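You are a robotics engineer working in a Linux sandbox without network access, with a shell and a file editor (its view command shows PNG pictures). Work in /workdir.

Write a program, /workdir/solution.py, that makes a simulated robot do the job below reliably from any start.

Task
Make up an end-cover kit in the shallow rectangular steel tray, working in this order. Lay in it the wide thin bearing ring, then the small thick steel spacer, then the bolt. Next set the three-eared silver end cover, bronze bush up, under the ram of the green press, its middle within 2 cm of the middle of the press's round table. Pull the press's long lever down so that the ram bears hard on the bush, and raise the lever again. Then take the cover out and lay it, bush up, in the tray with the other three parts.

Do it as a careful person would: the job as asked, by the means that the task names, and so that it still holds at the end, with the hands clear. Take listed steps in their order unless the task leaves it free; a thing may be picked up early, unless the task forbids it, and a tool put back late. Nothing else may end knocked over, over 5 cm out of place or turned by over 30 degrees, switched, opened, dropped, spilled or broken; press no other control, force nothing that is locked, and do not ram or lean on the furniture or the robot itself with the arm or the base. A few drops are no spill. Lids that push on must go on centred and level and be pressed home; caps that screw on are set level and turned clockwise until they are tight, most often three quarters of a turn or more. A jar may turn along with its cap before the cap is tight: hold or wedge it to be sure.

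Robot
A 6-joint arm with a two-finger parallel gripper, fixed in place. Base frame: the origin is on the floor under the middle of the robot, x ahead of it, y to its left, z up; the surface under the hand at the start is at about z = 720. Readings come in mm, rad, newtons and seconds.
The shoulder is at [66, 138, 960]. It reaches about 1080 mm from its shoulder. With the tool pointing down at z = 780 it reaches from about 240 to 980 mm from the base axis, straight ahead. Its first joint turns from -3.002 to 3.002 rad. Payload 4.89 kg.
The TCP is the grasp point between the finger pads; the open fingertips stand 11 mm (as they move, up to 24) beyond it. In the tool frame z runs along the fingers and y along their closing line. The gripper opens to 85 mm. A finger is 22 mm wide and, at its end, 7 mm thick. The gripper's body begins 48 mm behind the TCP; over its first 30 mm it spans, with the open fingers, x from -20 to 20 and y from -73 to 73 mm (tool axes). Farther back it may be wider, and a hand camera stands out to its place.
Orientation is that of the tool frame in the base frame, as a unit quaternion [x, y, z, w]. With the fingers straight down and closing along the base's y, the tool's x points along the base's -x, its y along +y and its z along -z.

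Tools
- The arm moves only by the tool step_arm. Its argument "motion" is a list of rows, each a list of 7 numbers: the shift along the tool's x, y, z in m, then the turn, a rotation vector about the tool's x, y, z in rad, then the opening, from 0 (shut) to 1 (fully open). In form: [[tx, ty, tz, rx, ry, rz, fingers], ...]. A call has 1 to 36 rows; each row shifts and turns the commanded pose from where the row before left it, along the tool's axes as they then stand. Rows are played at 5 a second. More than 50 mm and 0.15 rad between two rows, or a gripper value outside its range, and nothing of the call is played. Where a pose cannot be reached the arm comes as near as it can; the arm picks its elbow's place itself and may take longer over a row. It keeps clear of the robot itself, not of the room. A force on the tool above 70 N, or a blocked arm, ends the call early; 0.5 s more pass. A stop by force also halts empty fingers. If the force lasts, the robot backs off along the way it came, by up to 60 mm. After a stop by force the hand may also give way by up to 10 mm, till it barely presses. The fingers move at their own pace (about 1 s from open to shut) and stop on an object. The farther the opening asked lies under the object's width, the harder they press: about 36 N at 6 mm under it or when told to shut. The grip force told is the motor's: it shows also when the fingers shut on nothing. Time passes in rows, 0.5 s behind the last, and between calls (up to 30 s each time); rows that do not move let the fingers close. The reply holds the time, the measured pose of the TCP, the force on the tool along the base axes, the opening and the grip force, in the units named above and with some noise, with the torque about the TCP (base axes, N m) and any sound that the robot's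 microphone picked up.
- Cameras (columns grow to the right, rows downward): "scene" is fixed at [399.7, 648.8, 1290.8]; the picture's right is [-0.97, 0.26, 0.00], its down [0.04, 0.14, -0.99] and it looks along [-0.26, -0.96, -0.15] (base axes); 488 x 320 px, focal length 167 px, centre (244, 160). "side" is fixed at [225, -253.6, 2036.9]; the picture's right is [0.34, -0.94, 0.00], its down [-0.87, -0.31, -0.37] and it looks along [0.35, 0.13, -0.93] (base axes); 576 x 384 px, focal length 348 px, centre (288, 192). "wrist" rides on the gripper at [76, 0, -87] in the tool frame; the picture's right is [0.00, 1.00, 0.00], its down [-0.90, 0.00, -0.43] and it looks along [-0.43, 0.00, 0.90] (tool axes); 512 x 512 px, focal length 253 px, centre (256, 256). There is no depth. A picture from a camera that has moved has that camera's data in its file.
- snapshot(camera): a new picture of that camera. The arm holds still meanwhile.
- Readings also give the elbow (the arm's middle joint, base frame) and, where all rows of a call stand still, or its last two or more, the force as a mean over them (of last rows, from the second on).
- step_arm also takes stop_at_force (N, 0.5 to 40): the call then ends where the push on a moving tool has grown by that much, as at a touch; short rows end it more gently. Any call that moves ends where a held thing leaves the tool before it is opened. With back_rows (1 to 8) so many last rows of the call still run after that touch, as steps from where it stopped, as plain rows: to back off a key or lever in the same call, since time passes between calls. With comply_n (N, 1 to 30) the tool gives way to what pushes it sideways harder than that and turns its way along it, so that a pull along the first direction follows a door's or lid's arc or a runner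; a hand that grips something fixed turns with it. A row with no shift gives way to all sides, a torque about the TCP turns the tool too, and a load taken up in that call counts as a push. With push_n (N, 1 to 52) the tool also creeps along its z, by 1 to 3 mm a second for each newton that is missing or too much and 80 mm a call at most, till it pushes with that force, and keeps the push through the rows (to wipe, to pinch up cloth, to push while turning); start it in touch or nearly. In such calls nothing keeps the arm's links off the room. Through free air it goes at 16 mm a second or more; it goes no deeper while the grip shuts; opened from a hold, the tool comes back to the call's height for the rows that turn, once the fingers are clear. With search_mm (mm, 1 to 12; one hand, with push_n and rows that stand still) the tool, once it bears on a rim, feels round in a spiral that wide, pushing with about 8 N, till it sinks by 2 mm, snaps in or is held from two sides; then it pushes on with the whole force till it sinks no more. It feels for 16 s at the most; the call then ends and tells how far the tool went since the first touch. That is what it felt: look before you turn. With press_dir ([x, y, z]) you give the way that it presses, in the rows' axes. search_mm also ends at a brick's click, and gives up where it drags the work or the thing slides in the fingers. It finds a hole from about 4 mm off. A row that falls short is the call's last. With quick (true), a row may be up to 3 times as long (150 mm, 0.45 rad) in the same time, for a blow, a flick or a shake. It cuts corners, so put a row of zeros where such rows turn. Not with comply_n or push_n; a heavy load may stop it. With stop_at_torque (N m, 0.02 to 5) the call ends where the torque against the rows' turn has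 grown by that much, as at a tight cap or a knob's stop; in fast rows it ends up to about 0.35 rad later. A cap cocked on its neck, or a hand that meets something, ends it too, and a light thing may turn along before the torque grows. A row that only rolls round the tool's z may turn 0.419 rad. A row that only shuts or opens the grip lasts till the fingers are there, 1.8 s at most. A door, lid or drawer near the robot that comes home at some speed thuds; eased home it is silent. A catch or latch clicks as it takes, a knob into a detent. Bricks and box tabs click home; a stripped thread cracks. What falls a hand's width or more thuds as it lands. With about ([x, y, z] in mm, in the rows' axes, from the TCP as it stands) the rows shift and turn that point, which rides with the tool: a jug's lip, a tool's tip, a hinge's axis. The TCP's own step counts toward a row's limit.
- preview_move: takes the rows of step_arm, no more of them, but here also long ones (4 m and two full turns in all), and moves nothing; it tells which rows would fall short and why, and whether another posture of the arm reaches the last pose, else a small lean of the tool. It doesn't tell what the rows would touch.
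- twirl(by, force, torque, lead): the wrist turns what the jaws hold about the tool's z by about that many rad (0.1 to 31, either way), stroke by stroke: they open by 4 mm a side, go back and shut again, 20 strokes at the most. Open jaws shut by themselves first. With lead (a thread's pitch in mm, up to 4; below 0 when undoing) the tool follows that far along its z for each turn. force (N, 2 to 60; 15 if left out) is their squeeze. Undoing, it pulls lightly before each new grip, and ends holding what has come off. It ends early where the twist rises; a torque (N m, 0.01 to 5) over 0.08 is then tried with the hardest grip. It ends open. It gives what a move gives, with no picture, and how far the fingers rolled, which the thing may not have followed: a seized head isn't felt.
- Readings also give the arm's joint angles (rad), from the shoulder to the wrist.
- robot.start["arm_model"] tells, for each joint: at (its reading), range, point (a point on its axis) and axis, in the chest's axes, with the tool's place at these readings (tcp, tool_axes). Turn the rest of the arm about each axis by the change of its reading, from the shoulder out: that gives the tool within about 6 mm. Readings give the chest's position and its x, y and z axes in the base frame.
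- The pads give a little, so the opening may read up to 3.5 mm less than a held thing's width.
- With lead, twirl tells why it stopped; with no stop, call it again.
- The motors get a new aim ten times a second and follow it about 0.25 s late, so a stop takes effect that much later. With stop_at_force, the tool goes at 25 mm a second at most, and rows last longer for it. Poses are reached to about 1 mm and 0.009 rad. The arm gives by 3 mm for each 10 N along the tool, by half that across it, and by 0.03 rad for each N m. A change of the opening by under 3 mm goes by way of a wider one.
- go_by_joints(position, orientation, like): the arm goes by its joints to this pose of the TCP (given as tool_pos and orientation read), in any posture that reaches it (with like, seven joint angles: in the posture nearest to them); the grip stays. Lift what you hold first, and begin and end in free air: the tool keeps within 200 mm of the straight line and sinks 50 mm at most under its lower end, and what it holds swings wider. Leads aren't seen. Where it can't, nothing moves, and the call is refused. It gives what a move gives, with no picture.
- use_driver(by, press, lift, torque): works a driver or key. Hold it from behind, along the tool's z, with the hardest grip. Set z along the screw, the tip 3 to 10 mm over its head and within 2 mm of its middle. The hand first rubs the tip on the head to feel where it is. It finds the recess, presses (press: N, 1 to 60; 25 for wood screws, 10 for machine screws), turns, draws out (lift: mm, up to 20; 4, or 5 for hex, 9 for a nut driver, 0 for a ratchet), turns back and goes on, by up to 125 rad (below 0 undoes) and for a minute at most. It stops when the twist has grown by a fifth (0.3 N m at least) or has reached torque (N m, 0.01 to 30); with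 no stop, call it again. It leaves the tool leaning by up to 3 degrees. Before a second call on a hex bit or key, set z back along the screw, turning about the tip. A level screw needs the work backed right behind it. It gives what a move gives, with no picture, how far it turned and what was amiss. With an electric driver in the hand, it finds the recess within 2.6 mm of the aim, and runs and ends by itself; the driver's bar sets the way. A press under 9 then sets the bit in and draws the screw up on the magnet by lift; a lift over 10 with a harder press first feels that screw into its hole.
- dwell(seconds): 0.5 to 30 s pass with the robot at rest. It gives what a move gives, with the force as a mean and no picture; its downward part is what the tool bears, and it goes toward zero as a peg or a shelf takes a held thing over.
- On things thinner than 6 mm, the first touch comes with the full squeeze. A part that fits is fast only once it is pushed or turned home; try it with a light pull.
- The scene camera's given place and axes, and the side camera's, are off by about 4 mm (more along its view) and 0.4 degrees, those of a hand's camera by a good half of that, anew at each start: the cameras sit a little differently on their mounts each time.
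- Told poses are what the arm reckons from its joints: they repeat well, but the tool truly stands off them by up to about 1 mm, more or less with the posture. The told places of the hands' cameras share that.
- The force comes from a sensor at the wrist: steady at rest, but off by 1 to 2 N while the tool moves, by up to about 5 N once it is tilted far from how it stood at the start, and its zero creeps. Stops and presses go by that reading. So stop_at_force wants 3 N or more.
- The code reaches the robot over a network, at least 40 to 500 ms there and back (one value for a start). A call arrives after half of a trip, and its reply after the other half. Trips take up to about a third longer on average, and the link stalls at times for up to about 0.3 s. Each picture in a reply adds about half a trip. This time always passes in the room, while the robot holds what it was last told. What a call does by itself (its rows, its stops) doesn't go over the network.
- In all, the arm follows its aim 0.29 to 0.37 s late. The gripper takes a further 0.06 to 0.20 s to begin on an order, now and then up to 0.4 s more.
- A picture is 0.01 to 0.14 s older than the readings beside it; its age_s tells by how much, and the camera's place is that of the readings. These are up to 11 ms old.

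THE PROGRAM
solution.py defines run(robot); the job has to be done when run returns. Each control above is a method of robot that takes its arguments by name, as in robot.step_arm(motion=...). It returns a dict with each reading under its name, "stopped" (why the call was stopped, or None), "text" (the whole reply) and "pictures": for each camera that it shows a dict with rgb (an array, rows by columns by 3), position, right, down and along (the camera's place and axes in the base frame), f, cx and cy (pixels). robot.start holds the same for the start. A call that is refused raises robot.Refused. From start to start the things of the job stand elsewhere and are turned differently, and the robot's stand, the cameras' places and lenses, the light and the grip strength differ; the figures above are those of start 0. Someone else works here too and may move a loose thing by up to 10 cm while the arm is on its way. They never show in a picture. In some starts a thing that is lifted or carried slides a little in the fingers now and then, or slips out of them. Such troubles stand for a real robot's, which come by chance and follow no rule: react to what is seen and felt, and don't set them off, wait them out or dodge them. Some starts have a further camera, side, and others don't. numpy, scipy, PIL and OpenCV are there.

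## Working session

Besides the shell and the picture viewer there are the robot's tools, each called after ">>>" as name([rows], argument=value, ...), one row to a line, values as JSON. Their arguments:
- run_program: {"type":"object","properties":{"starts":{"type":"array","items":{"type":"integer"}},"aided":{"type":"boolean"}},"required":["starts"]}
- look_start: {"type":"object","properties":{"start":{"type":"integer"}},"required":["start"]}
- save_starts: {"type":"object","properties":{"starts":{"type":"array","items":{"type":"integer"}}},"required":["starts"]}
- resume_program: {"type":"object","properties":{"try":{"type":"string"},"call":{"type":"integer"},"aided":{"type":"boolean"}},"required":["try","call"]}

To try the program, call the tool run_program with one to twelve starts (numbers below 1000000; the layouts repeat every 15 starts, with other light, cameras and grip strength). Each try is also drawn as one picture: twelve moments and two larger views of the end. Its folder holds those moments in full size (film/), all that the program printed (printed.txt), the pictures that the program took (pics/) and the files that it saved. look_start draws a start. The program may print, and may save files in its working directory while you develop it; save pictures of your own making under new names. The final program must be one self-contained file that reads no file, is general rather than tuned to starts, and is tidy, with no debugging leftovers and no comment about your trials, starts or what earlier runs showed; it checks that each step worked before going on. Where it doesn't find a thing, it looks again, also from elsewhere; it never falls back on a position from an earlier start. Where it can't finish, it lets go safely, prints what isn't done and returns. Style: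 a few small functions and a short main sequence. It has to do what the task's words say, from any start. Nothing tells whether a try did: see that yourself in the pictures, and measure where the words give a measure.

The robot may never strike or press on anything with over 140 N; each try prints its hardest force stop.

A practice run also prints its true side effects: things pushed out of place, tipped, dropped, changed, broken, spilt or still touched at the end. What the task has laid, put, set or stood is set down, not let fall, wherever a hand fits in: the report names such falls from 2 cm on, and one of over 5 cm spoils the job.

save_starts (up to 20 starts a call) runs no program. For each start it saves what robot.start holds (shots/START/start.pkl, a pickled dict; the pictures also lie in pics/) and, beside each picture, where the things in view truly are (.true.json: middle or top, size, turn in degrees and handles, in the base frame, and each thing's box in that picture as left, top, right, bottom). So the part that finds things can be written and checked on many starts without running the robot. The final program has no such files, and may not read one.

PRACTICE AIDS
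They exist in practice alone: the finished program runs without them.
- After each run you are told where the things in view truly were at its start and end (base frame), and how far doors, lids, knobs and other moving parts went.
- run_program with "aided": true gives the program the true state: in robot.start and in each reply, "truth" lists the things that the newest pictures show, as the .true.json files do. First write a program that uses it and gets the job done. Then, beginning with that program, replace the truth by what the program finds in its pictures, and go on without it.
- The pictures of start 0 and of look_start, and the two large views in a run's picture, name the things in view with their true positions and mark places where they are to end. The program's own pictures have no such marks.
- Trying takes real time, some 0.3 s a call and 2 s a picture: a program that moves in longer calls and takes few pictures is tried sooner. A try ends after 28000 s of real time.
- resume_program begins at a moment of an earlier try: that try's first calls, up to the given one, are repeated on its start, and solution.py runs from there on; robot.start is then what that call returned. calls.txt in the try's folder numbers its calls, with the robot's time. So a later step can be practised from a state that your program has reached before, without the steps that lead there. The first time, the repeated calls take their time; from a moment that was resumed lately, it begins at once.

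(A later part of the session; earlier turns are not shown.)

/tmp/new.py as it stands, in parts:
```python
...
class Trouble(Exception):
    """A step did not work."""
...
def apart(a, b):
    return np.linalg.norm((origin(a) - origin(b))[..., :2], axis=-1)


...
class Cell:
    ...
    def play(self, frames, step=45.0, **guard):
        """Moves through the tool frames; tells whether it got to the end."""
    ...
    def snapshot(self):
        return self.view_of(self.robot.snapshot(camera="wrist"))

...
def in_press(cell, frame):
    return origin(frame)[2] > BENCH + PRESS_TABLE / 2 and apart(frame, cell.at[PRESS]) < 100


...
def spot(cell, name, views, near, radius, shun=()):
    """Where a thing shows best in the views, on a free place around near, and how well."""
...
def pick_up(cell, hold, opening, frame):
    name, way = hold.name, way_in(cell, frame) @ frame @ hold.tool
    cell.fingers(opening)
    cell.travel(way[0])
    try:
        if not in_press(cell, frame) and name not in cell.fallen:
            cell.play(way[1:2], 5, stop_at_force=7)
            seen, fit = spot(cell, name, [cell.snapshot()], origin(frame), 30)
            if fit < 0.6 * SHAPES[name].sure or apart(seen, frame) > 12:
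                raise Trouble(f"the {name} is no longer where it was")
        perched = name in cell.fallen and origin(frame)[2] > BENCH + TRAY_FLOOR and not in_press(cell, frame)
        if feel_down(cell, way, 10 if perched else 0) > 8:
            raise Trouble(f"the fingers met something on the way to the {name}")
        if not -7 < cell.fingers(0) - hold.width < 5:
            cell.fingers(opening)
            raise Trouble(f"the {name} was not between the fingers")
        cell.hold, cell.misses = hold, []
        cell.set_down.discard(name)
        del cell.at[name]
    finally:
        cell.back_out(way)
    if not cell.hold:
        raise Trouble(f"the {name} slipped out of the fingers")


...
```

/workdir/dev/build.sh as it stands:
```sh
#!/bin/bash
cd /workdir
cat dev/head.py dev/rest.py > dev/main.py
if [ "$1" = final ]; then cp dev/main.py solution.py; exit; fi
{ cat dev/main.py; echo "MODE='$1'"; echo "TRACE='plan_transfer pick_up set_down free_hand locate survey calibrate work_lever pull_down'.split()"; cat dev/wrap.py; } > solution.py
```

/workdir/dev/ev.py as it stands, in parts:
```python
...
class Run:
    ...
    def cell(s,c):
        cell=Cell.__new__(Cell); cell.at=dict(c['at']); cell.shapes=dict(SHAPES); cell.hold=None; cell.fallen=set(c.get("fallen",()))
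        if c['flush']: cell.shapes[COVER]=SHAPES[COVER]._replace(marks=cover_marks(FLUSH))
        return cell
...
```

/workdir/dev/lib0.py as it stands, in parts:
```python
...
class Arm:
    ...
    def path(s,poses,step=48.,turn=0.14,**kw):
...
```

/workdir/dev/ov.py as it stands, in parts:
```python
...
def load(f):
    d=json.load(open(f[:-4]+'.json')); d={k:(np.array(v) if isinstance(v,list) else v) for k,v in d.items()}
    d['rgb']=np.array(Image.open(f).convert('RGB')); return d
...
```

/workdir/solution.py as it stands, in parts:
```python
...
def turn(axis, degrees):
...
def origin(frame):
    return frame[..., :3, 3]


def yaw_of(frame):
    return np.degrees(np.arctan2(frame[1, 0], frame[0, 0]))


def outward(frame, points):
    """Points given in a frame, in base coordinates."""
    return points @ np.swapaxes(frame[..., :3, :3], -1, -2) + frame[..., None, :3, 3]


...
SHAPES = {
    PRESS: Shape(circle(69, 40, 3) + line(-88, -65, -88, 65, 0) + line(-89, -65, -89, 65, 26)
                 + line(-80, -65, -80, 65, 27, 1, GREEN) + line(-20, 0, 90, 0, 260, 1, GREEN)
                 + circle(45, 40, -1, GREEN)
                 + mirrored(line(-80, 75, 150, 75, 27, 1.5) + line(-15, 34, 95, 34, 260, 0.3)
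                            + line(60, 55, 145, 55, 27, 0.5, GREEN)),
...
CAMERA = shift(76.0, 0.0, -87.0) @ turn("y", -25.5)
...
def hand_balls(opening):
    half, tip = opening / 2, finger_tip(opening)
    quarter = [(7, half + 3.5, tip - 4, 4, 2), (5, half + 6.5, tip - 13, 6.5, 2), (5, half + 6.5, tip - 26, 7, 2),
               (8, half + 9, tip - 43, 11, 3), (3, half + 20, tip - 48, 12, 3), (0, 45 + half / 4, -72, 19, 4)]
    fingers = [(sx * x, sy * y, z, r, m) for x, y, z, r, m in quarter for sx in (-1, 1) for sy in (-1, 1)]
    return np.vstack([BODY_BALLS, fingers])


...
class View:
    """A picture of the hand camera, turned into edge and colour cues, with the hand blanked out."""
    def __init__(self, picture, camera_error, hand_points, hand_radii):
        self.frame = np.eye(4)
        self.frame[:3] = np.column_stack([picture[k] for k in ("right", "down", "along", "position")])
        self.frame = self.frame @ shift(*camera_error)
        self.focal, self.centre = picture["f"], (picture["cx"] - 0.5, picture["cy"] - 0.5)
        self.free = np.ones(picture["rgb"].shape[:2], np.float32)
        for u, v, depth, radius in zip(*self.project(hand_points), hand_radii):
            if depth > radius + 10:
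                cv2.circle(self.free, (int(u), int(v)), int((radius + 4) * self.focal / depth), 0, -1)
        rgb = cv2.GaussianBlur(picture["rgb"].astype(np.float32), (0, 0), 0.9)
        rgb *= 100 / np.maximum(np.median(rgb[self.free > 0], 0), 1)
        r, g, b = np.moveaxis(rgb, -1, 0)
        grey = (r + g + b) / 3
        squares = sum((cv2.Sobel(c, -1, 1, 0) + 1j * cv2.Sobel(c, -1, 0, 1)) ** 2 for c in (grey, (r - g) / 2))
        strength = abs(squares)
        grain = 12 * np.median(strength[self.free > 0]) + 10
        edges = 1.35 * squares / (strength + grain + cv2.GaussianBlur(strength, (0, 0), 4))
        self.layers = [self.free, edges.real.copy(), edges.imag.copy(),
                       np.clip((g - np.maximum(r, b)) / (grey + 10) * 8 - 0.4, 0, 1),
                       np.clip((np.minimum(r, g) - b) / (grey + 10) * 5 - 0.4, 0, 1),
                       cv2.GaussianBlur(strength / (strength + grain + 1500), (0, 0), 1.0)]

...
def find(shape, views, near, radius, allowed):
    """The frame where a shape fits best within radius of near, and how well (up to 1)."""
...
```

View /tmp/m.png

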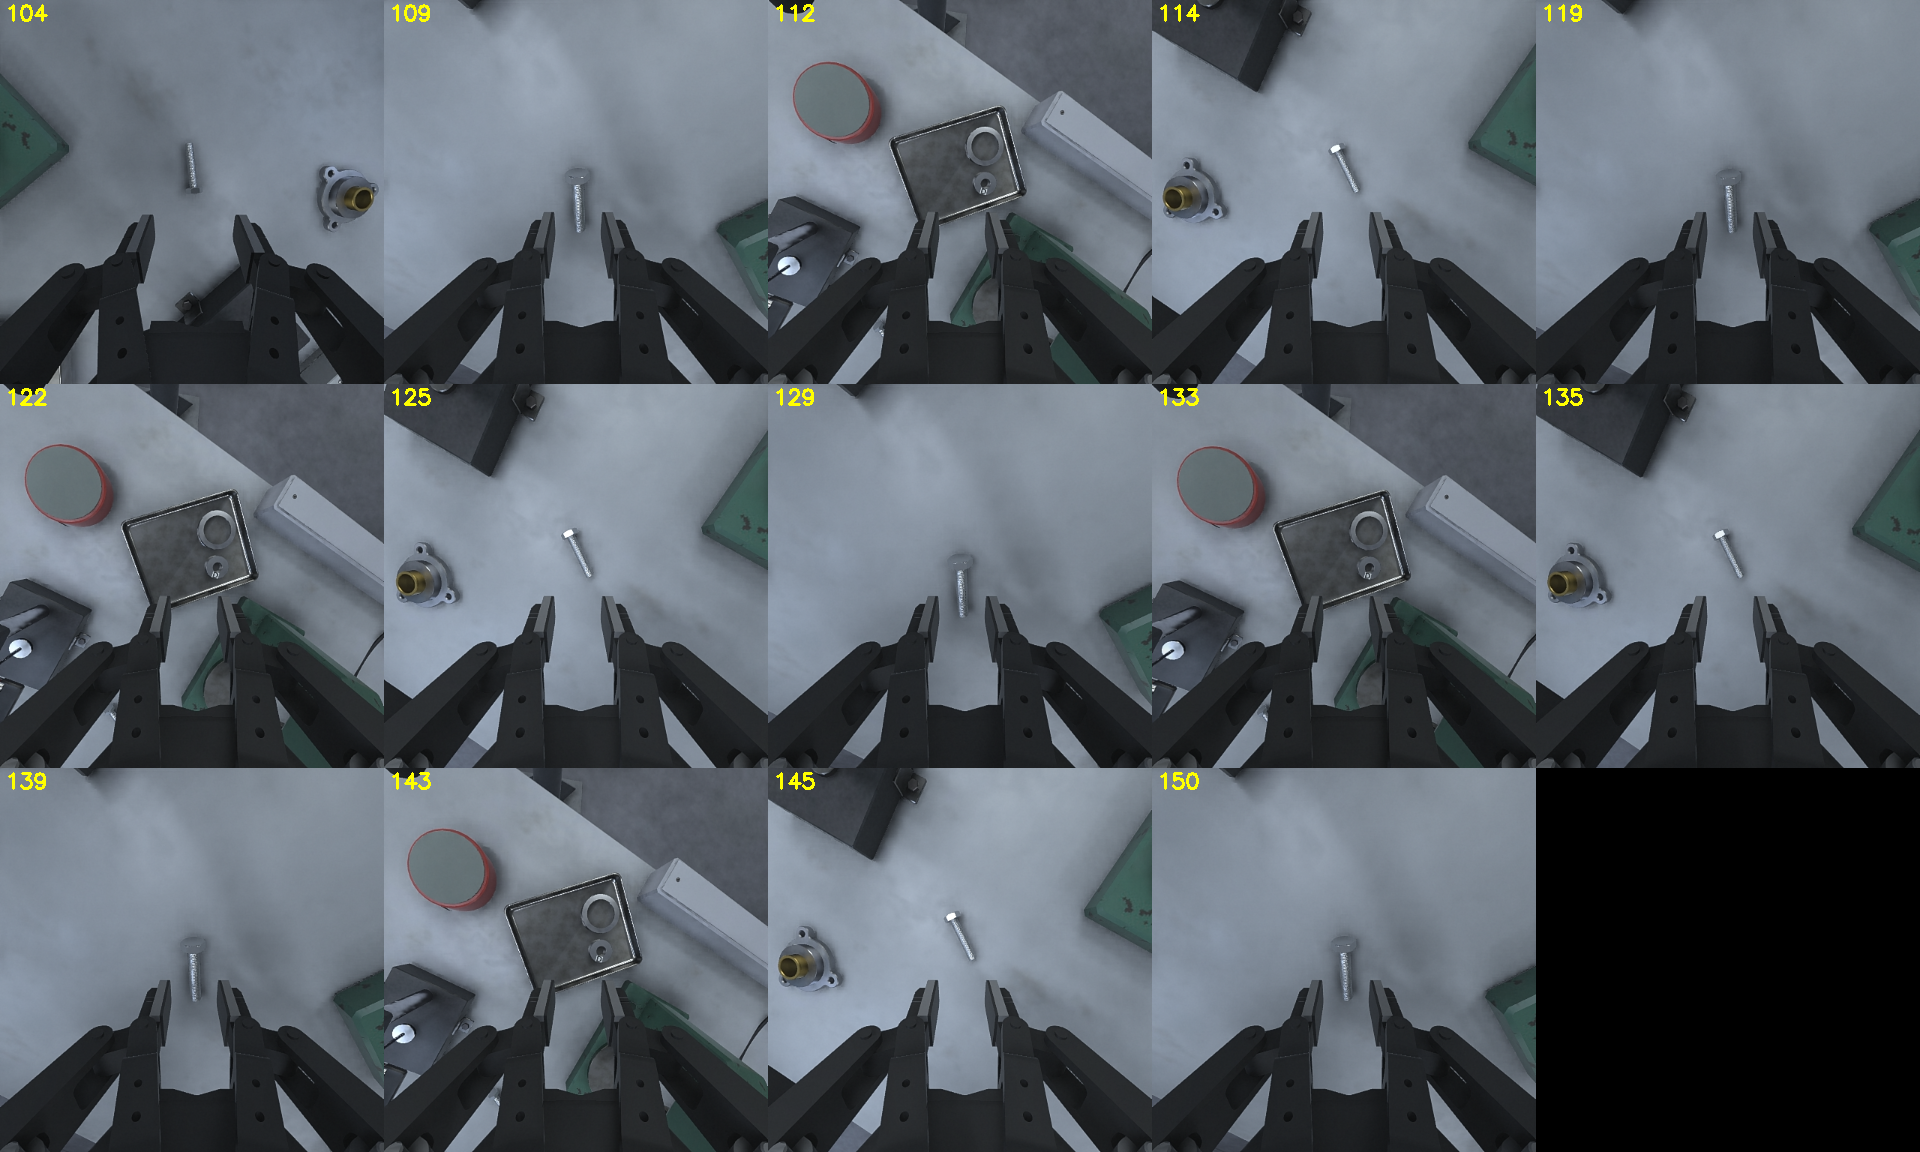

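```bash
cd /workdir && cat runs/025_start230048/pics/109_wrist.json | head -c 600; echo; export OMP_NUM_THREADS=1; cat > /tmp/chk.py <<'E'
import sys,json,types,cv2,numpy as np
S=types.ModuleType('S'); exec(open('/workdir/solution.py').read(),S.__dict__)
for n in (104,109,114,119,129,139,150):
    p=json.load(open(f'/workdir/runs/025_start230048/pics/{n}_wrist.json'))
    p['rgb']=cv2.imread(f'/workdir/runs/025_start230048/pics/{n}_wrist.png')[...,::-1]
    fr=np.eye(4); fr[:3]=np.column_stack([p[k] for k in ("right","down","along","position")])
    tool=fr@np.linalg.inv(S.CAMERA@S.turn('z',90))
    b=S.hand_balls(32)
    v=S.View(p,np.zeros(3),S.outward(tool,b[:,:3]),b[:,3])
    f,fit=S.find(S.SHAPES[S.BOLT],[v],np.array([606.,-278,720]),30,lambda pl:np.ones(len(pl),bool))
    g,fit2=S.find(S.SHAPES[S.BOLT],[v],np.array([606.,-278,720]),6,lambda pl:np.ones(len(pl),bool))
    print(n,S.origin(f).round(1),round(S.yaw_of(f)),round(fit,3),'| near',S.origin(g).round(1),round(S.yaw_of(g)),round(fit2,3), 'tcp',S.origin(tool).round())
E
timeout 200 python /tmp/chk.py
```

```text
{"position": [652.4, -216.7, 867.9], "right": [0.7964, -0.6048, -0.005], "down": [-0.5438, -0.7195, 0.4319], "along": [-0.2648, -0.3412, -0.9019], "f": 253.1, "cx": 256.0, "cy": 256.0, "age_s": 0.016}
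104 [ 607. -277.  720.] -127 0.445 | near [ 607. -277.  720.] -127 0.445 tcp [ 646. -253.  838.]
109 [ 605. -281.  720.] -125 0.411 | near [ 605. -281.  720.] -125 0.411 tcp [ 606. -277.  781.]
114 [ 607. -280.  720.] -127 0.444 | near [ 607. -280.  720.] -127 0.444 tcp [ 574. -312.  838.]
119 [ 599. -290.  720.] 56 0.43 | near [ 606.5 -279.5  720. ] -126 0.436 tcp [ 607. -277.  781.]
129 [ 599.5 -290.5  720. ] 57 0.451 | near [ 607. -279.  720.] -127 0.417 tcp [ 607. -277.  781.]
139 [ 599. -290.  720.] 56 0.443 | near [ 604.5 -281.5  720. ] -123 0.41 tcp [ 606. -277.  780.]
150 [ 600.  -287.5  720. ] 53 0.423 | near [ 606. -280.  720.] -126 0.422 tcp [ 607. -278.  780.]
```

```bash
cd /workdir/runs && python - <<'E'
import cv2,numpy as np,glob,os
def mont(d,a,b,out,size=240,cols=8):
    fs=sorted(glob.glob(d+'/pics/*_wrist.png'))[a:b]
    ims=[]
    for f in fs:
        im=cv2.resize(cv2.imread(f),(size,size),interpolation=cv2.INTER_AREA); cv2.putText(im,os.path.basename(f)[:3],(5,20),0,0.6,(0,255,255),2); ims.append(im)
    while len(ims)%cols: ims.append(np.zeros_like(ims[0]))
    cv2.imwrite(out,np.vstack([np.hstack(ims[i:i+cols]) for i in range(0,len(ims),cols)]))
mont('024_start88008',17,57,'/tmp/m1.png')
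mont('025_start200100',26,42,'/tmp/m2.png')
E
```

```text
(no output)
```

View /tmp/m1.png

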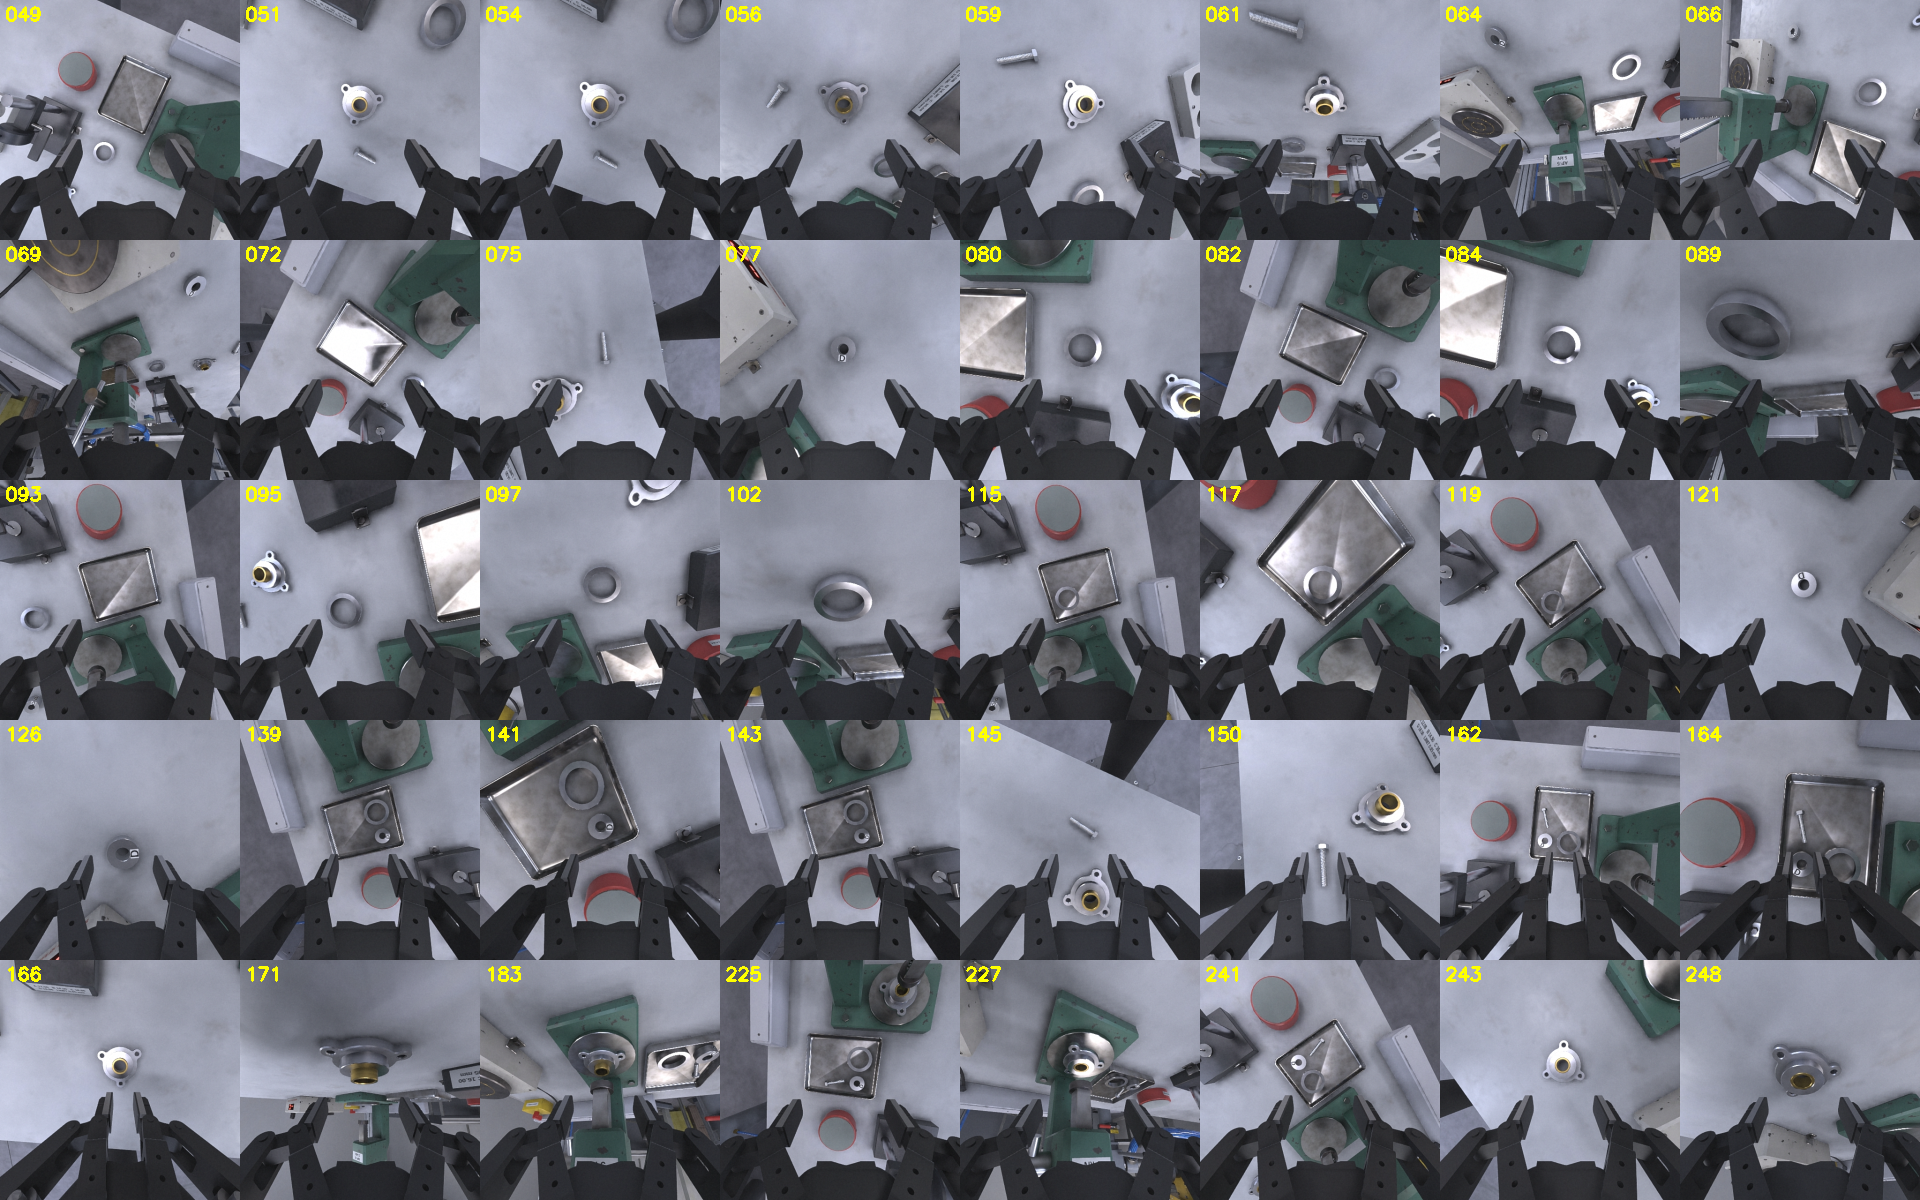

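View /tmp/m2.png

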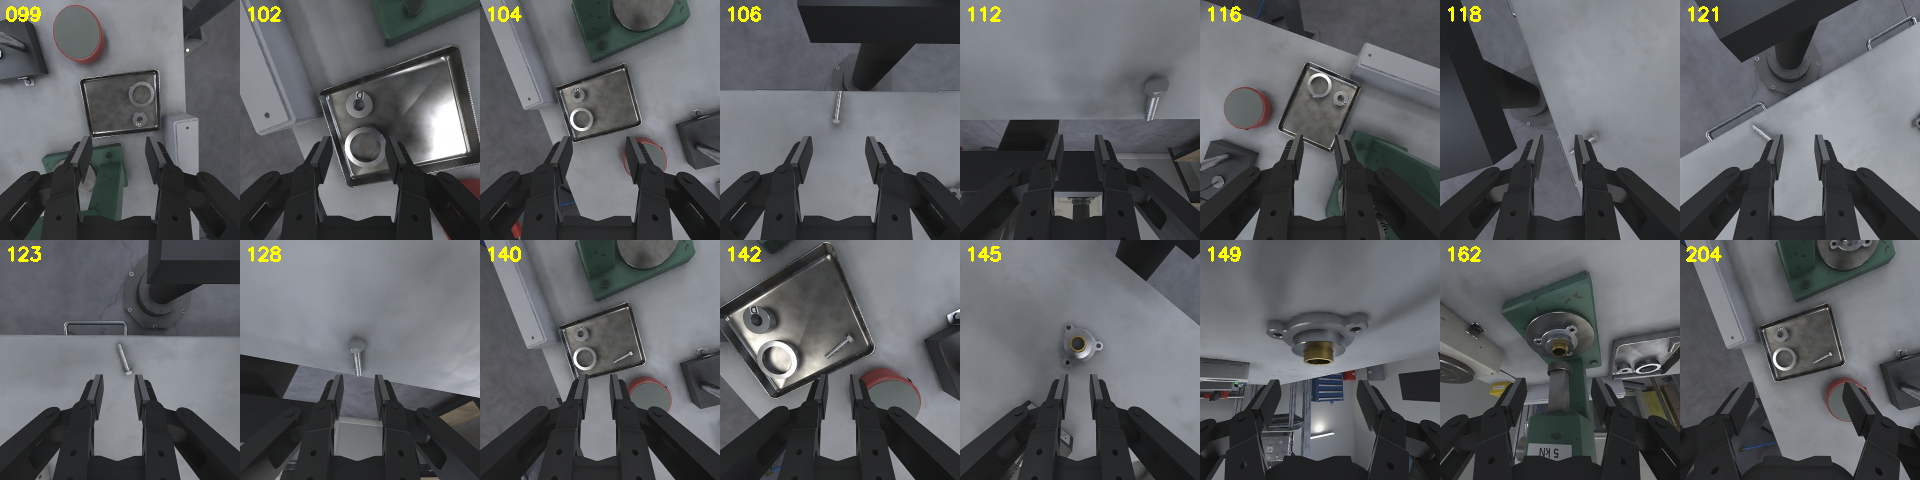

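```bash
cd /workdir && python - <<'E'
s=open('dev/rest.py').read()
old='''        if not in_press(cell, frame) and name not in cell.fallen:
            cell.play(way[1:2], 5, stop_at_force=7)
            seen, fit = spot(cell, name, [cell.snapshot()], origin(frame), 30)
            if fit < 0.6 * SHAPES[name].sure or apart(seen, frame) > 12:
                raise Trouble(f"the {name} is no longer where it was")
'''
new='''        found_here_again = any(apart(miss, frame) < 6 for miss in cell.misses[:-1])
        if not (found_here_again or in_press(cell, frame) or name in cell.fallen):
            cell.play(way[1:2], 5, stop_at_force=7)
            seen, fit = spot(cell, name, [cell.snapshot()], origin(frame), 30)
            if fit < 0.6 * SHAPES[name].sure or apart(seen, frame) > 12:
                raise Trouble(f"the {name} was not seen under the fingers")
'''
assert s.count(old)==1
open('dev/rest.py','w').write(s.replace(old,new))
E
export OMP_NUM_THREADS=1 OPENBLAS_NUM_THREADS=1; cat dev/head.py dev/rest.py > /tmp/new.py; timeout 200 python dev/fuzz.py /tmp/new.py noise 0 3; bash dev/build.sh final; cp solution.py dev/final_v4.py; awk 'length>120' solution.py; diff dev/final_v3.py solution.py
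```

```text
0 L 0 tray [184. 191.] 87 room [4.9] plans 5 31s OK 
1 L 1 tray [175. 163.] 88 room [4.9] plans 5 28s OK 
2 L 2 tray [131. 200.] -98 room [6.] plans 5 28s OK 
795c795,796
<         if not in_press(cell, frame) and name not in cell.fallen:
---
>         found_here_again = any(apart(miss, frame) < 6 for miss in cell.misses[:-1])
>         if not (found_here_again or in_press(cell, frame) or name in cell.fallen):
799c800
<                 raise Trouble(f"the {name} is no longer where it was")
---
>                 raise Trouble(f"the {name} was not seen under the fingers")
```

>>> run_program(starts=[230048,301233,312064,323405,334141,345672,356219,367103], aided=false)

```text
start 230048: the program ran to its end; ended at 431 s after 183 calls; force stops 0; side effects: none; picture: runs/026_start230048/film.png
truly, at the start (base frame, mm): bearing outer ring middle [492.0, -439.0, 728.0], turned 54.0 degrees; steel drip tray middle [962.0, -246.0, 732.0], turned 48.0 degrees; steel spacer middle [377.0, -326.0, 729.0], turned 163.0 degrees; bolt middle [606.0, -278.0, 729.0], turned -125.0 degrees; bearing end cover middle [473.0, -119.0, 730.0], turned 1.0 degrees; arbor press table top [780.0, -450.0, 760.0], turned -90.0 degrees; press lever middle [883.0, -509.0, 1086.0], turned to -0.0 degrees (shut 0.0, open 118.0); steel drip tray top [962.0, -246.0, 723.0], turned 48.0 degrees
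truly, at the end (base frame, mm): bearing outer ring middle [1018.0, -263.0, 732.0], turned 101.0 degrees; steel drip tray middle [962.0, -246.0, 732.0], turned 48.0 degrees; steel spacer middle [962.0, -298.0, 733.0], turned -75.0 degrees; bolt middle [980.0, -197.0, 733.0], turned -59.0 degrees; bearing end cover middle [916.0, -235.0, 734.0], turned -67.0 degrees; arbor press table top [780.0, -450.0, 760.0], turned -90.0 degrees; press lever middle [883.0, -509.0, 1086.0], turned to -0.0 degrees (shut 0.0, open 118.0); steel drip tray top [962.0, -246.0, 723.0], turned 48.0 degrees; bronze bush middle [916.0, -235.0, 734.0], slid to 10.7 (shut 0.0, open 11.0); gauge lifting lever middle [695.0, -124.0, 858.0], turned to -0.0 degrees (shut 0.0, open 60.0); red degreaser wick tin middle [950.0, -31.0, 744.0], turned -90.0 degrees; gauge plunger middle [690.0, -80.0, 801.0], slid to -0.0 (shut 0.0, open 37.0); press ram middle [780.0, -450.0, 926.0], slid to 0.0 (shut 0.0, open 45.0)
truly, parts that move: press lever turns from 0 (shut) to 118 (open) degrees: -0 at the start, -0 to 109.4 on the way, -0 at the end; press ram slides from 0 (shut) to 45 (open) mm: 0 at the start, 0 to 38.2 on the way, 0 at the end; heater switch turns from 0 (shut) to 90 (open) degrees: 0 at the start, 0 to 0 on the way, 0 at the end; gauge lifting lever turns from 0 (shut) to 60 (open) degrees: -0 at the start, -0 to -0 on the way, -0 at the end; gauge plunger slides from 0 (shut) to 37 (open) mm: -0 at the start, -0 to -0 on the way, -0 at the end; bronze bush slides from 0 (shut) to 11 (open) mm: 0 at the start, 0 to 10.7 on the way, 10.7 at the end; black clamp lever turns from 0 (shut) to 90 (open) degrees: 0 at the start, 0 to 0 on the way, 0 at the end; bolts drawer slides from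 0 (shut) to 360 (open) mm: 0 at the start, 0 to 0 on the way, 0 at the end
The kit is made up.

start 301233: the program ran to its end; ended at 606 s after 247 calls; force stops 0; side effects: none; picture: runs/026_start301233/film.png
truly, at the start (base frame, mm): bearing outer ring middle [518.0, -534.0, 728.0], turned -127.0 degrees; steel drip tray middle [659.0, -687.0, 732.0], turned -135.0 degrees; steel spacer middle [214.0, -633.0, 729.0], turned 95.0 degrees; bolt middle [319.0, -323.0, 729.0], turned -145.0 degrees; bearing end cover middle [439.0, -354.0, 730.0], turned -127.0 degrees; arbor press table top [445.0, -728.0, 760.0], turned -135.0 degrees; press lever middle [476.0, -843.0, 1086.0], turned to -0.0 degrees (shut 0.0, open 118.0); steel drip tray top [659.0, -687.0, 723.0], turned -135.0 degrees
truly, at the end (base frame, mm): bearing outer ring middle [605.0, -669.0, 732.0], turned -146.0 degrees; steel drip tray middle [659.0, -687.0, 732.0], turned -135.0 degrees; steel spacer middle [652.0, -619.0, 733.0], turned -159.0 degrees; bolt middle [699.0, -658.0, 729.0], turned 152.0 degrees; bearing end cover middle [674.0, -732.0, 734.0], turned -144.0 degrees; arbor press table top [445.0, -728.0, 760.0], turned -135.0 degrees; press lever middle [476.0, -843.0, 1086.0], turned to -0.0 degrees (shut 0.0, open 118.0); steel drip tray top [659.0, -687.0, 723.0], turned -135.0 degrees; bronze bush middle [674.0, -732.0, 734.0], slid to 10.7 (shut 0.0, open 11.0); press ram middle [445.0, -728.0, 926.0], slid to 0.0 (shut 0.0, open 45.0); red degreaser wick tin middle [786.0, -546.0, 744.0], turned -135.0 degrees; gauge lifting lever middle [616.0, -438.0, 858.0], turned to -0.0 degrees (shut 0.0, open 60.0); gauge plunger middle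 [643.0, -403.0, 801.0], slid to -0.0 (shut 0.0, open 37.0)
truly, parts that move: press lever turns from 0 (shut) to 118 (open) degrees: -0 at the start, -0 to 109.5 on the way, -0 at the end; press ram slides from 0 (shut) to 45 (open) mm: 0 at the start, 0 to 38.2 on the way, 0 at the end; heater switch turns from 0 (shut) to 90 (open) degrees: 0 at the start, 0 to 0 on the way, 0 at the end; safety gear drawer slides from 0 (shut) to 360 (open) mm: 0 at the start, 0 to 0 on the way, 0 at the end; gauge lifting lever turns from 0 (shut) to 60 (open) degrees: -0 at the start, -0 to -0 on the way, -0 at the end; bronze bush slides from 0 (shut) to 11 (open) mm: 0 at the start, 0 to 10.7 on the way, 10.7 at the end; gauge plunger slides from 0 (shut) to 37 (open) mm: -0 at the start, -0 to -0 on the way, -0 at the end; black clamp lever turns from 0 (shut) to 90 (open) degrees: 0 at the start, 0 to 0 on the way, 0 at the end
Trying again: the bolt slipped out of the fingers.
Looking from elsewhere, as the arm was stopped on its way.
Trying again: the end cover slipped out of the fingers.
Trying again: the end cover slipped out of the fingers.
Trying again: the end cover slipped out of the fingers.
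The kit is made up.

start 312064: the program ran to its end; ended at 438 s after 178 calls; force stops 0; side effects: none; picture: runs/026_start312064/film.png
truly, at the start (base frame, mm): bearing outer ring middle [581.0, -94.0, 728.0], turned 68.0 degrees; steel drip tray middle [889.0, -170.0, 732.0], turned -90.0 degrees; steel spacer middle [480.0, -418.0, 729.0], turned -131.0 degrees; bolt middle [449.0, -45.0, 729.0], turned 135.0 degrees; bearing end cover middle [564.0, 67.0, 730.0], turned -90.0 degrees; arbor press table top [780.0, -350.0, 760.0], turned -90.0 degrees; press lever middle [883.0, -409.0, 1086.0], turned to -0.0 degrees (shut 0.0, open 118.0); steel drip tray top [889.0, -170.0, 723.0], turned -90.0 degrees
truly, at the end (base frame, mm): bearing outer ring middle [942.0, -145.0, 732.0], turned 54.0 degrees; steel drip tray middle [889.0, -170.0, 732.0], turned -90.0 degrees; steel spacer middle [941.0, -214.0, 733.0], turned -143.0 degrees; bolt middle [833.0, -122.0, 733.0], turned -166.0 degrees; bearing end cover middle [854.0, -192.0, 734.0], turned -86.0 degrees; arbor press table top [780.0, -350.0, 760.0], turned -90.0 degrees; press lever middle [883.0, -409.0, 1086.0], turned to -0.0 degrees (shut 0.0, open 118.0); steel drip tray top [889.0, -170.0, 723.0], turned -90.0 degrees; bronze bush middle [854.0, -192.0, 734.0], slid to 10.7 (shut 0.0, open 11.0); press ram middle [780.0, -350.0, 926.0], slid to 0.0 (shut 0.0, open 45.0); gauge lifting lever middle [695.0, -24.0, 858.0], turned to -0.0 degrees (shut 0.0, open 60.0); red degreaser wick tin middle [879.0, 20.0, 744.0], turned -90.0 degrees; gauge plunger middle [690.0, 20.0, 801.0], slid to -0.0 (shut 0.0, open 37.0)
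truly, parts that move: press lever turns from 0 (shut) to 118 (open) degrees: -0 at the start, -0 to 109.5 on the way, -0 at the end; press ram slides from 0 (shut) to 45 (open) mm: 0 at the start, 0 to 38.2 on the way, 0 at the end; heater switch turns from 0 (shut) to 90 (open) degrees: 0 at the start, 0 to 0 on the way, 0 at the end; safety gear drawer slides from 0 (shut) to 360 (open) mm: 0 at the start, 0 to 0 on the way, 0 at the end; gauge lifting lever turns from 0 (shut) to 60 (open) degrees: -0 at the start, -0 to -0 on the way, -0 at the end; gauge plunger slides from 0 (shut) to 37 (open) mm: -0 at the start, -0 to -0 on the way, -0 at the end; bronze bush slides from 0 (shut) to 11 (open) mm: 0 at the start, 0 to 10.7 on the way, 10.7 at the end; black clamp lever turns from 0 (shut) to 90 (open) degrees: 0 at the start, 0 to 0 on the way, 0 at the end
The kit is made up.

start 323405: the program ran to its end; ended at 616 s after 220 calls; force stops 0; side effects: none; picture: runs/026_start323405/film.png
truly, at the start (base frame, mm): bearing outer ring middle [428.0, -553.0, 728.0], turned -118.0 degrees; steel drip tray middle [852.0, -233.0, 732.0], turned 81.0 degrees; steel spacer middle [361.0, -135.0, 729.0], turned 140.0 degrees; bolt middle [326.0, -459.0, 729.0], turned -45.0 degrees; bearing end cover middle [513.0, -127.0, 730.0], turned 173.0 degrees; arbor press table top [730.0, -400.0, 760.0], turned -90.0 degrees; press lever middle [833.0, -459.0, 1086.0], turned to -0.0 degrees (shut 0.0, open 118.0); steel drip tray top [852.0, -233.0, 723.0], turned 81.0 degrees
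truly, at the end (base frame, mm): bearing outer ring middle [907.0, -217.0, 732.0], turned -92.0 degrees; steel drip tray middle [852.0, -233.0, 732.0], turned 81.0 degrees; steel spacer middle [900.0, -279.0, 733.0], turned 150.0 degrees; bolt middle [809.0, -180.0, 733.0], turned 6.0 degrees; bearing end cover middle [812.0, -247.0, 734.0], turned -102.0 degrees; arbor press table top [730.0, -400.0, 760.0], turned -90.0 degrees; press lever middle [833.0, -459.0, 1086.0], turned to -0.0 degrees (shut 0.0, open 118.0); steel drip tray top [852.0, -233.0, 723.0], turned 81.0 degrees; bronze bush middle [812.0, -247.0, 734.0], slid to 10.7 (shut 0.0, open 11.0); press ram middle [730.0, -400.0, 926.0], slid to 0.0 (shut 0.0, open 45.0); gauge lifting lever middle [645.0, -74.0, 858.0], turned to -0.0 degrees (shut 0.0, open 60.0); red degreaser wick tin middle [857.0, -30.0, 744.0], turned -90.0 degrees; gauge plunger middle [640.0, -30.0, 801.0], slid to -0.0 (shut 0.0, open 37.0)
truly, parts that move: press lever turns from 0 (shut) to 118 (open) degrees: -0 at the start, -0 to 109.5 on the way, -0 at the end; press ram slides from 0 (shut) to 45 (open) mm: 0 at the start, 0 to 38.2 on the way, 0 at the end; heater switch turns from 0 (shut) to 90 (open) degrees: 0 at the start, 0 to 0 on the way, 0 at the end; safety gear drawer slides from 0 (shut) to 360 (open) mm: 0 at the start, 0 to 0 on the way, 0 at the end; gauge lifting lever turns from 0 (shut) to 60 (open) degrees: -0 at the start, -0 to -0 on the way, -0 at the end; bronze bush slides from 0 (shut) to 11 (open) mm: 0 at the start, 0 to 10.7 on the way, 10.7 at the end; gauge plunger slides from 0 (shut) to 37 (open) mm: -0 at the start, -0 to -0 on the way, -0 at the end; black clamp lever turns from 0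 (shut) to 90 (open) degrees: 0 at the start, 0 to 0 on the way, 0 at the end
Trying again: the spacer slipped out of the fingers.
Trying again: the end cover slipped out of the fingers.
Trying again: the end cover slipped out of the fingers.
The kit is made up.

start 334141: the program ran to its end; ended at 486 s after 180 calls; force stops 0; side effects: none; picture: runs/026_start334141/film.png
truly, at the start (base frame, mm): bearing outer ring middle [520.0, -374.0, 728.0], turned 175.0 degrees; steel drip tray middle [905.0, -237.0, 732.0], turned 88.0 degrees; steel spacer middle [278.0, -222.0, 729.0], turned -28.0 degrees; bolt middle [461.0, -60.0, 729.0], turned 64.0 degrees; bearing end cover middle [543.0, -253.0, 730.0], turned 91.0 degrees; arbor press table top [730.0, -400.0, 760.0], turned -90.0 degrees; press lever middle [833.0, -459.0, 1086.0], turned to -0.0 degrees (shut 0.0, open 118.0); steel drip tray top [905.0, -237.0, 723.0], turned 88.0 degrees
truly, at the end (base frame, mm): bearing outer ring middle [956.0, -270.0, 732.0], turned 172.0 degrees; steel drip tray middle [905.0, -237.0, 732.0], turned 88.0 degrees; steel spacer middle [964.0, -200.0, 733.0], turned 135.0 degrees; bolt middle [904.0, -188.0, 733.0], turned 147.0 degrees; bearing end cover middle [866.0, -249.0, 734.0], turned 143.0 degrees; arbor press table top [730.0, -400.0, 760.0], turned -90.0 degrees; press lever middle [833.0, -459.0, 1086.0], turned to -0.0 degrees (shut 0.0, open 118.0); steel drip tray top [905.0, -237.0, 723.0], turned 88.0 degrees; bronze bush middle [866.0, -249.0, 734.0], slid to 10.7 (shut 0.0, open 11.0); press ram middle [730.0, -400.0, 926.0], slid to 0.0 (shut 0.0, open 45.0); red degreaser wick tin middle [834.0, -30.0, 744.0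], turned -90.0 degrees; gauge lifting lever middle [645.0, -74.0, 858.0], turned to -0.0 degrees (shut 0.0, open 60.0); gauge plunger middle [640.0, -30.0, 801.0], slid to -0.0 (shut 0.0, open 37.0)
truly, parts that move: press lever turns from 0 (shut) to 118 (open) degrees: -0 at the start, -0 to 109.5 on the way, -0 at the end; press ram slides from 0 (shut) to 45 (open) mm: 0 at the start, 0 to 38.2 on the way, 0 at the end; heater switch turns from 0 (shut) to 90 (open) degrees: 0 at the start, 0 to 0 on the way, 0 at the end; safety gear drawer slides from 0 (shut) to 360 (open) mm: 0 at the start, 0 to 0 on the way, 0 at the end; bronze bush slides from 0 (shut) to 11 (open) mm: 0 at the start, 0 to 10.7 on the way, 10.7 at the end; gauge lifting lever turns from 0 (shut) to 60 (open) degrees: -0 at the start, -0 to -0 on the way, -0 at the end; gauge plunger slides from 0 (shut) to 37 (open) mm: -0 at the start, -0 to -0 on the way, -0 at the end; bolts drawer slides from 0 (shut) to 360 (open) mm: 0 at the start, 0 to 0 on the way, 0 at the end
The kit is made up.

start 345672: the program ran to its end; ended at 441 s after 177 calls; force stops 0; side effects: none; picture: runs/026_start345672/film.png
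truly, at the start (base frame, mm): bearing outer ring middle [429.0, -73.0, 728.0], turned -133.0 degrees; steel drip tray middle [886.0, -123.0, 732.0], turned -109.0 degrees; steel spacer middle [409.0, -329.0, 729.0], turned 124.0 degrees; bolt middle [527.0, -263.0, 729.0], turned 86.0 degrees; bearing end cover middle [460.0, 152.0, 730.0], turned 1.0 degrees; arbor press table top [730.0, -300.0, 760.0], turned -90.0 degrees; press lever middle [833.0, -359.0, 1086.0], turned to -0.0 degrees (shut 0.0, open 118.0); steel drip tray top [886.0, -123.0, 723.0], turned -109.0 degrees
truly, at the end (base frame, mm): bearing outer ring middle [943.0, -116.0, 732.0], turned -93.0 degrees; steel drip tray middle [886.0, -123.0, 732.0], turned -109.0 degrees; steel spacer middle [920.0, -180.0, 733.0], turned 106.0 degrees; bolt middle [847.0, -57.0, 733.0], turned 174.0 degrees; bearing end cover middle [842.0, -129.0, 734.0], turned -118.0 degrees; arbor press table top [730.0, -300.0, 760.0], turned -90.0 degrees; press lever middle [833.0, -359.0, 1086.0], turned to -0.0 degrees (shut 0.0, open 118.0); steel drip tray top [886.0, -123.0, 723.0], turned -109.0 degrees; bronze bush middle [842.0, -129.0, 734.0], slid to 10.7 (shut 0.0, open 11.0); press ram middle [730.0, -300.0, 926.0], slid to 0.0 (shut 0.0, open 45.0); gauge lifting lever middle [645.0, 26.0, 858.0], turned to -0.0 degrees (shut 0.0, open 60.0); gauge plunger middle [640.0, 70.0, 801.0], slid to -0.0 (shut 0.0, open 37.0); red degreaser wick tin middle [900.0, 141.0, 744.0], turned -90.0 degrees
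truly, parts that move: press lever turns from 0 (shut) to 118 (open) degrees: -0 at the start, -0 to 109.5 on the way, -0 at the end; press ram slides from 0 (shut) to 45 (open) mm: 0 at the start, 0 to 38.2 on the way, 0 at the end; heater switch turns from 0 (shut) to 90 (open) degrees: 0 at the start, 0 to 0 on the way, 0 at the end; safety gear drawer slides from 0 (shut) to 360 (open) mm: 0 at the start, 0 to 0 on the way, 0 at the end; gauge lifting lever turns from 0 (shut) to 60 (open) degrees: -0 at the start, -0 to -0 on the way, -0 at the end; gauge plunger slides from 0 (shut) to 37 (open) mm: -0 at the start, -0 to -0 on the way, -0 at the end; bronze bush slides from 0 (shut) to 11 (open) mm: 0 at the start, 0 to 10.7 on the way, 10.7 at the end; gauge power key slides from 0 (shut) to 2 (open) mm: -0 at the start, -0 to -0 on the way, -0 at the end
The kit is made up.

start 356219: the program ran to its end; ended at 470 s after 179 calls; force stops 0; side effects: none; picture: runs/026_start356219/film.png
truly, at the start (base frame, mm): bearing outer ring middle [564.0, -360.0, 728.0], turned -147.0 degrees; steel drip tray middle [840.0, -148.0, 732.0], turned 86.0 degrees; steel spacer middle [365.0, -434.0, 729.0], turned -41.0 degrees; bolt middle [497.0, -153.0, 729.0], turned -2.0 degrees; bearing end cover middle [390.0, -230.0, 730.0], turned -175.0 degrees; arbor press table top [730.0, -350.0, 760.0], turned -90.0 degrees; press lever middle [833.0, -409.0, 1086.0], turned to -0.0 degrees (shut 0.0, open 118.0); steel drip tray top [840.0, -148.0, 723.0], turned 86.0 degrees
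truly, at the end (base frame, mm): bearing outer ring middle [895.0, -119.0, 732.0], turned -151.0 degrees; steel drip tray middle [840.0, -148.0, 732.0], turned 86.0 degrees; steel spacer middle [902.0, -191.0, 733.0], turned -10.0 degrees; bolt middle [846.0, -191.0, 733.0], turned 40.0 degrees; bearing end cover middle [806.0, -126.0, 734.0], turned 122.0 degrees; arbor press table top [730.0, -350.0, 760.0], turned -90.0 degrees; press lever middle [833.0, -409.0, 1086.0], turned to -0.0 degrees (shut 0.0, open 118.0); steel drip tray top [840.0, -148.0, 723.0], turned 86.0 degrees; bronze bush middle [806.0, -126.0, 734.0], slid to 10.7 (shut 0.0, open 11.0); gauge lifting lever middle [645.0, -24.0, 858.0], turned to -0.0 degrees (shut 0.0, open 60.0); red degreaser wick tin middle [791.0, 20.0, 744.0], turned -90.0 degrees; gauge plunger middle [640.0, 20.0, 801.0], slid to -0.0 (shut 0.0, open 37.0); press ram middle [730.0, -350.0, 926.0], slid to 0.0 (shut 0.0, open 45.0)
truly, parts that move: press lever turns from 0 (shut) to 118 (open) degrees: -0 at the start, -0 to 109.5 on the way, -0 at the end; press ram slides from 0 (shut) to 45 (open) mm: 0 at the start, 0 to 38.2 on the way, 0 at the end; heater switch turns from 0 (shut) to 90 (open) degrees: 0 at the start, 0 to 0 on the way, 0 at the end; bronze bush slides from 0 (shut) to 11 (open) mm: 0 at the start, 0 to 10.7 on the way, 10.7 at the end; safety gear drawer slides from 0 (shut) to 360 (open) mm: 0 at the start, 0 to 0 on the way, 0 at the end; gauge lifting lever turns from 0 (shut) to 60 (open) degrees: -0 at the start, -0 to -0 on the way, -0 at the end; gauge plunger slides from 0 (shut) to 37 (open) mm: -0 at the start, -0 to -0 on the way, -0 at the end; bolts drawer slides from 0 (shut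) to 360 (open) mm: 0 at the start, 0 to 0 on the way, 0 at the end
The kit is made up.

start 367103: the program ran to its end; ended at 440 s after 179 calls; force stops 0; side effects: none; picture: runs/026_start367103/film.png
truly, at the start (base frame, mm): bearing outer ring middle [492.0, -439.0, 728.0], turned 54.0 degrees; steel drip tray middle [962.0, -246.0, 732.0], turned 48.0 degrees; steel spacer middle [377.0, -326.0, 729.0], turned 163.0 degrees; bolt middle [606.0, -278.0, 729.0], turned -125.0 degrees; bearing end cover middle [473.0, -119.0, 730.0], turned 1.0 degrees; arbor press table top [780.0, -450.0, 760.0], turned -90.0 degrees; press lever middle [883.0, -509.0, 1086.0], turned to -0.0 degrees (shut 0.0, open 118.0); steel drip tray top [962.0, -246.0, 723.0], turned 48.0 degrees
truly, at the end (base frame, mm): bearing outer ring middle [1017.0, -263.0, 732.0], turned 101.0 degrees; steel drip tray middle [962.0, -246.0, 732.0], turned 48.0 degrees; steel spacer middle [962.0, -297.0, 733.0], turned -75.0 degrees; bolt middle [981.0, -199.0, 733.0], turned -59.0 degrees; bearing end cover middle [921.0, -235.0, 734.0], turned -81.0 degrees; arbor press table top [780.0, -450.0, 760.0], turned -90.0 degrees; press lever middle [883.0, -509.0, 1086.0], turned to -0.0 degrees (shut 0.0, open 118.0); steel drip tray top [962.0, -246.0, 723.0], turned 48.0 degrees; bronze bush middle [921.0, -235.0, 734.0], slid to 10.7 (shut 0.0, open 11.0); red degreaser wick tin middle [950.0, -31.0, 744.0], turned -90.0 degrees; gauge lifting lever middle [695.0, -124.0, 858.0], turned to -0.0 degrees (shut 0.0, open 60.0); gauge plunger middle [690.0, -80.0, 801.0], slid to -0.0 (shut 0.0, open 37.0); press ram middle [780.0, -450.0, 926.0], slid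 to 0.0 (shut 0.0, open 45.0)
truly, parts that move: press lever turns from 0 (shut) to 118 (open) degrees: -0 at the start, -0 to 109.4 on the way, -0 at the end; press ram slides from 0 (shut) to 45 (open) mm: 0 at the start, 0 to 38.2 on the way, 0 at the end; heater switch turns from 0 (shut) to 90 (open) degrees: 0 at the start, 0 to 0 on the way, 0 at the end; safety gear drawer slides from 0 (shut) to 360 (open) mm: 0 at the start, 0 to 0 on the way, 0 at the end; gauge lifting lever turns from 0 (shut) to 60 (open) degrees: -0 at the start, -0 to -0 on the way, -0 at the end; gauge plunger slides from 0 (shut) to 37 (open) mm: -0 at the start, -0 to -0 on the way, -0 at the end; bronze bush slides from 0 (shut) to 11 (open) mm: 0 at the start, 0 to 10.7 on the way, 10.7 at the end; black clamp lever turns from 0 (shut) to 90 (open) degrees: 0 at the start, 0 to 0 on the way, 0 at the end
The kit is made up.
```

```bash
cd /workdir/runs && sed -n 95,150p 026_start301233/calls.txt | awk '{printf "%s | ", $0}'; echo; python - <<'E'
import cv2,numpy as np,glob,os
def mont(d,a,b,out,size=320,cols=6):
    fs=sorted(glob.glob(d+'/pics/*_wrist.png'))
    print([os.path.basename(f)[:3] for f in fs])
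    fs=fs[a:b]
    ims=[]
    for f in fs:
        im=cv2.resize(cv2.imread(f),(size,size),interpolation=cv2.INTER_AREA); cv2.putText(im,os.path.basename(f)[:3],(5,20),0,0.6,(0,255,255),2); ims.append(im)
    while len(ims)%cols: ims.append(np.zeros_like(ims[0]))
    cv2.imwrite(out,np.vstack([np.hstack(ims[i:i+cols]) for i in range(0,len(ims),cols)]))
mont('026_start301233',28,52,'/tmp/m1.png')
E
```

```text
95 231.9 s step_arm | 96 232.1 s snapshot | 97 239.7 s step_arm | 98 245.2 s step_arm | 99 247.5 s step_arm | 100 250.2 s step_arm | 101 251.6 s step_arm | 102 253.6 s step_arm | 103 258.9 s step_arm | 104 261.0 s step_arm | 105 264.3 s step_arm | 106 265.7 s step_arm | 107 267.7 s step_arm | 108 270.2 s step_arm | 109 270.4 s snapshot | 110 273.1 s step_arm | 111 273.3 s snapshot | 112 277.9 s step_arm | 113 278.1 s snapshot | 114 280.1 s step_arm | 115 285.6 s step_arm | 116 287.1 s step_arm | 117 287.2 s snapshot | 118 289.1 s step_arm | 119 291.9 s step_arm | 120 294.1 s step_arm | 121 296.1 s step_arm | 122 299.2 s step_arm | 123 303.8 s step_arm | 124 303.9 s snapshot | 125 311.0 s step_arm | 126 311.1 s snapshot | 127 317.7 s step_arm | 128 322.6 s step_arm | 129 324.8 s step_arm | 130 327.6 s step_arm | 131 329.8 s step_arm | 132 331.8 s step_arm | 133 335.2 s step_arm | 134 343.2 s step_arm | 135 346.1 s step_arm | 136 347.4 s step_arm | 137 352.0 s step_arm | 138 354.6 s step_arm | 139 354.8 s snapshot | 140 356.8 s step_arm | 141 361.1 s step_arm | 142 365.5 s step_arm | 143 367.5 s step_arm | 144 369.4 s step_arm | 145 375.4 s step_arm | 146 377.0 s step_arm | 147 378.6 s step_arm | 148 380.2 s step_arm | 149 381.8 s step_arm | 150 383.4 s step_arm | 
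['000', '003', '005', '008', '011', '013', '016', '018', '021', '023', '026', '029', '031', '034', '037', '040', '043', '046', '048', '051', '056', '070', '073', '075', '078', '083', '097', '099', '101', '104', '109', '118', '121', '123', '139', '141', '143', '148', '156', '158', '173', '217', '219', '234', '236', '240', '248', '250', '252', '262', '264', '266', '280', '283', '285', '287', '289', '291']
```

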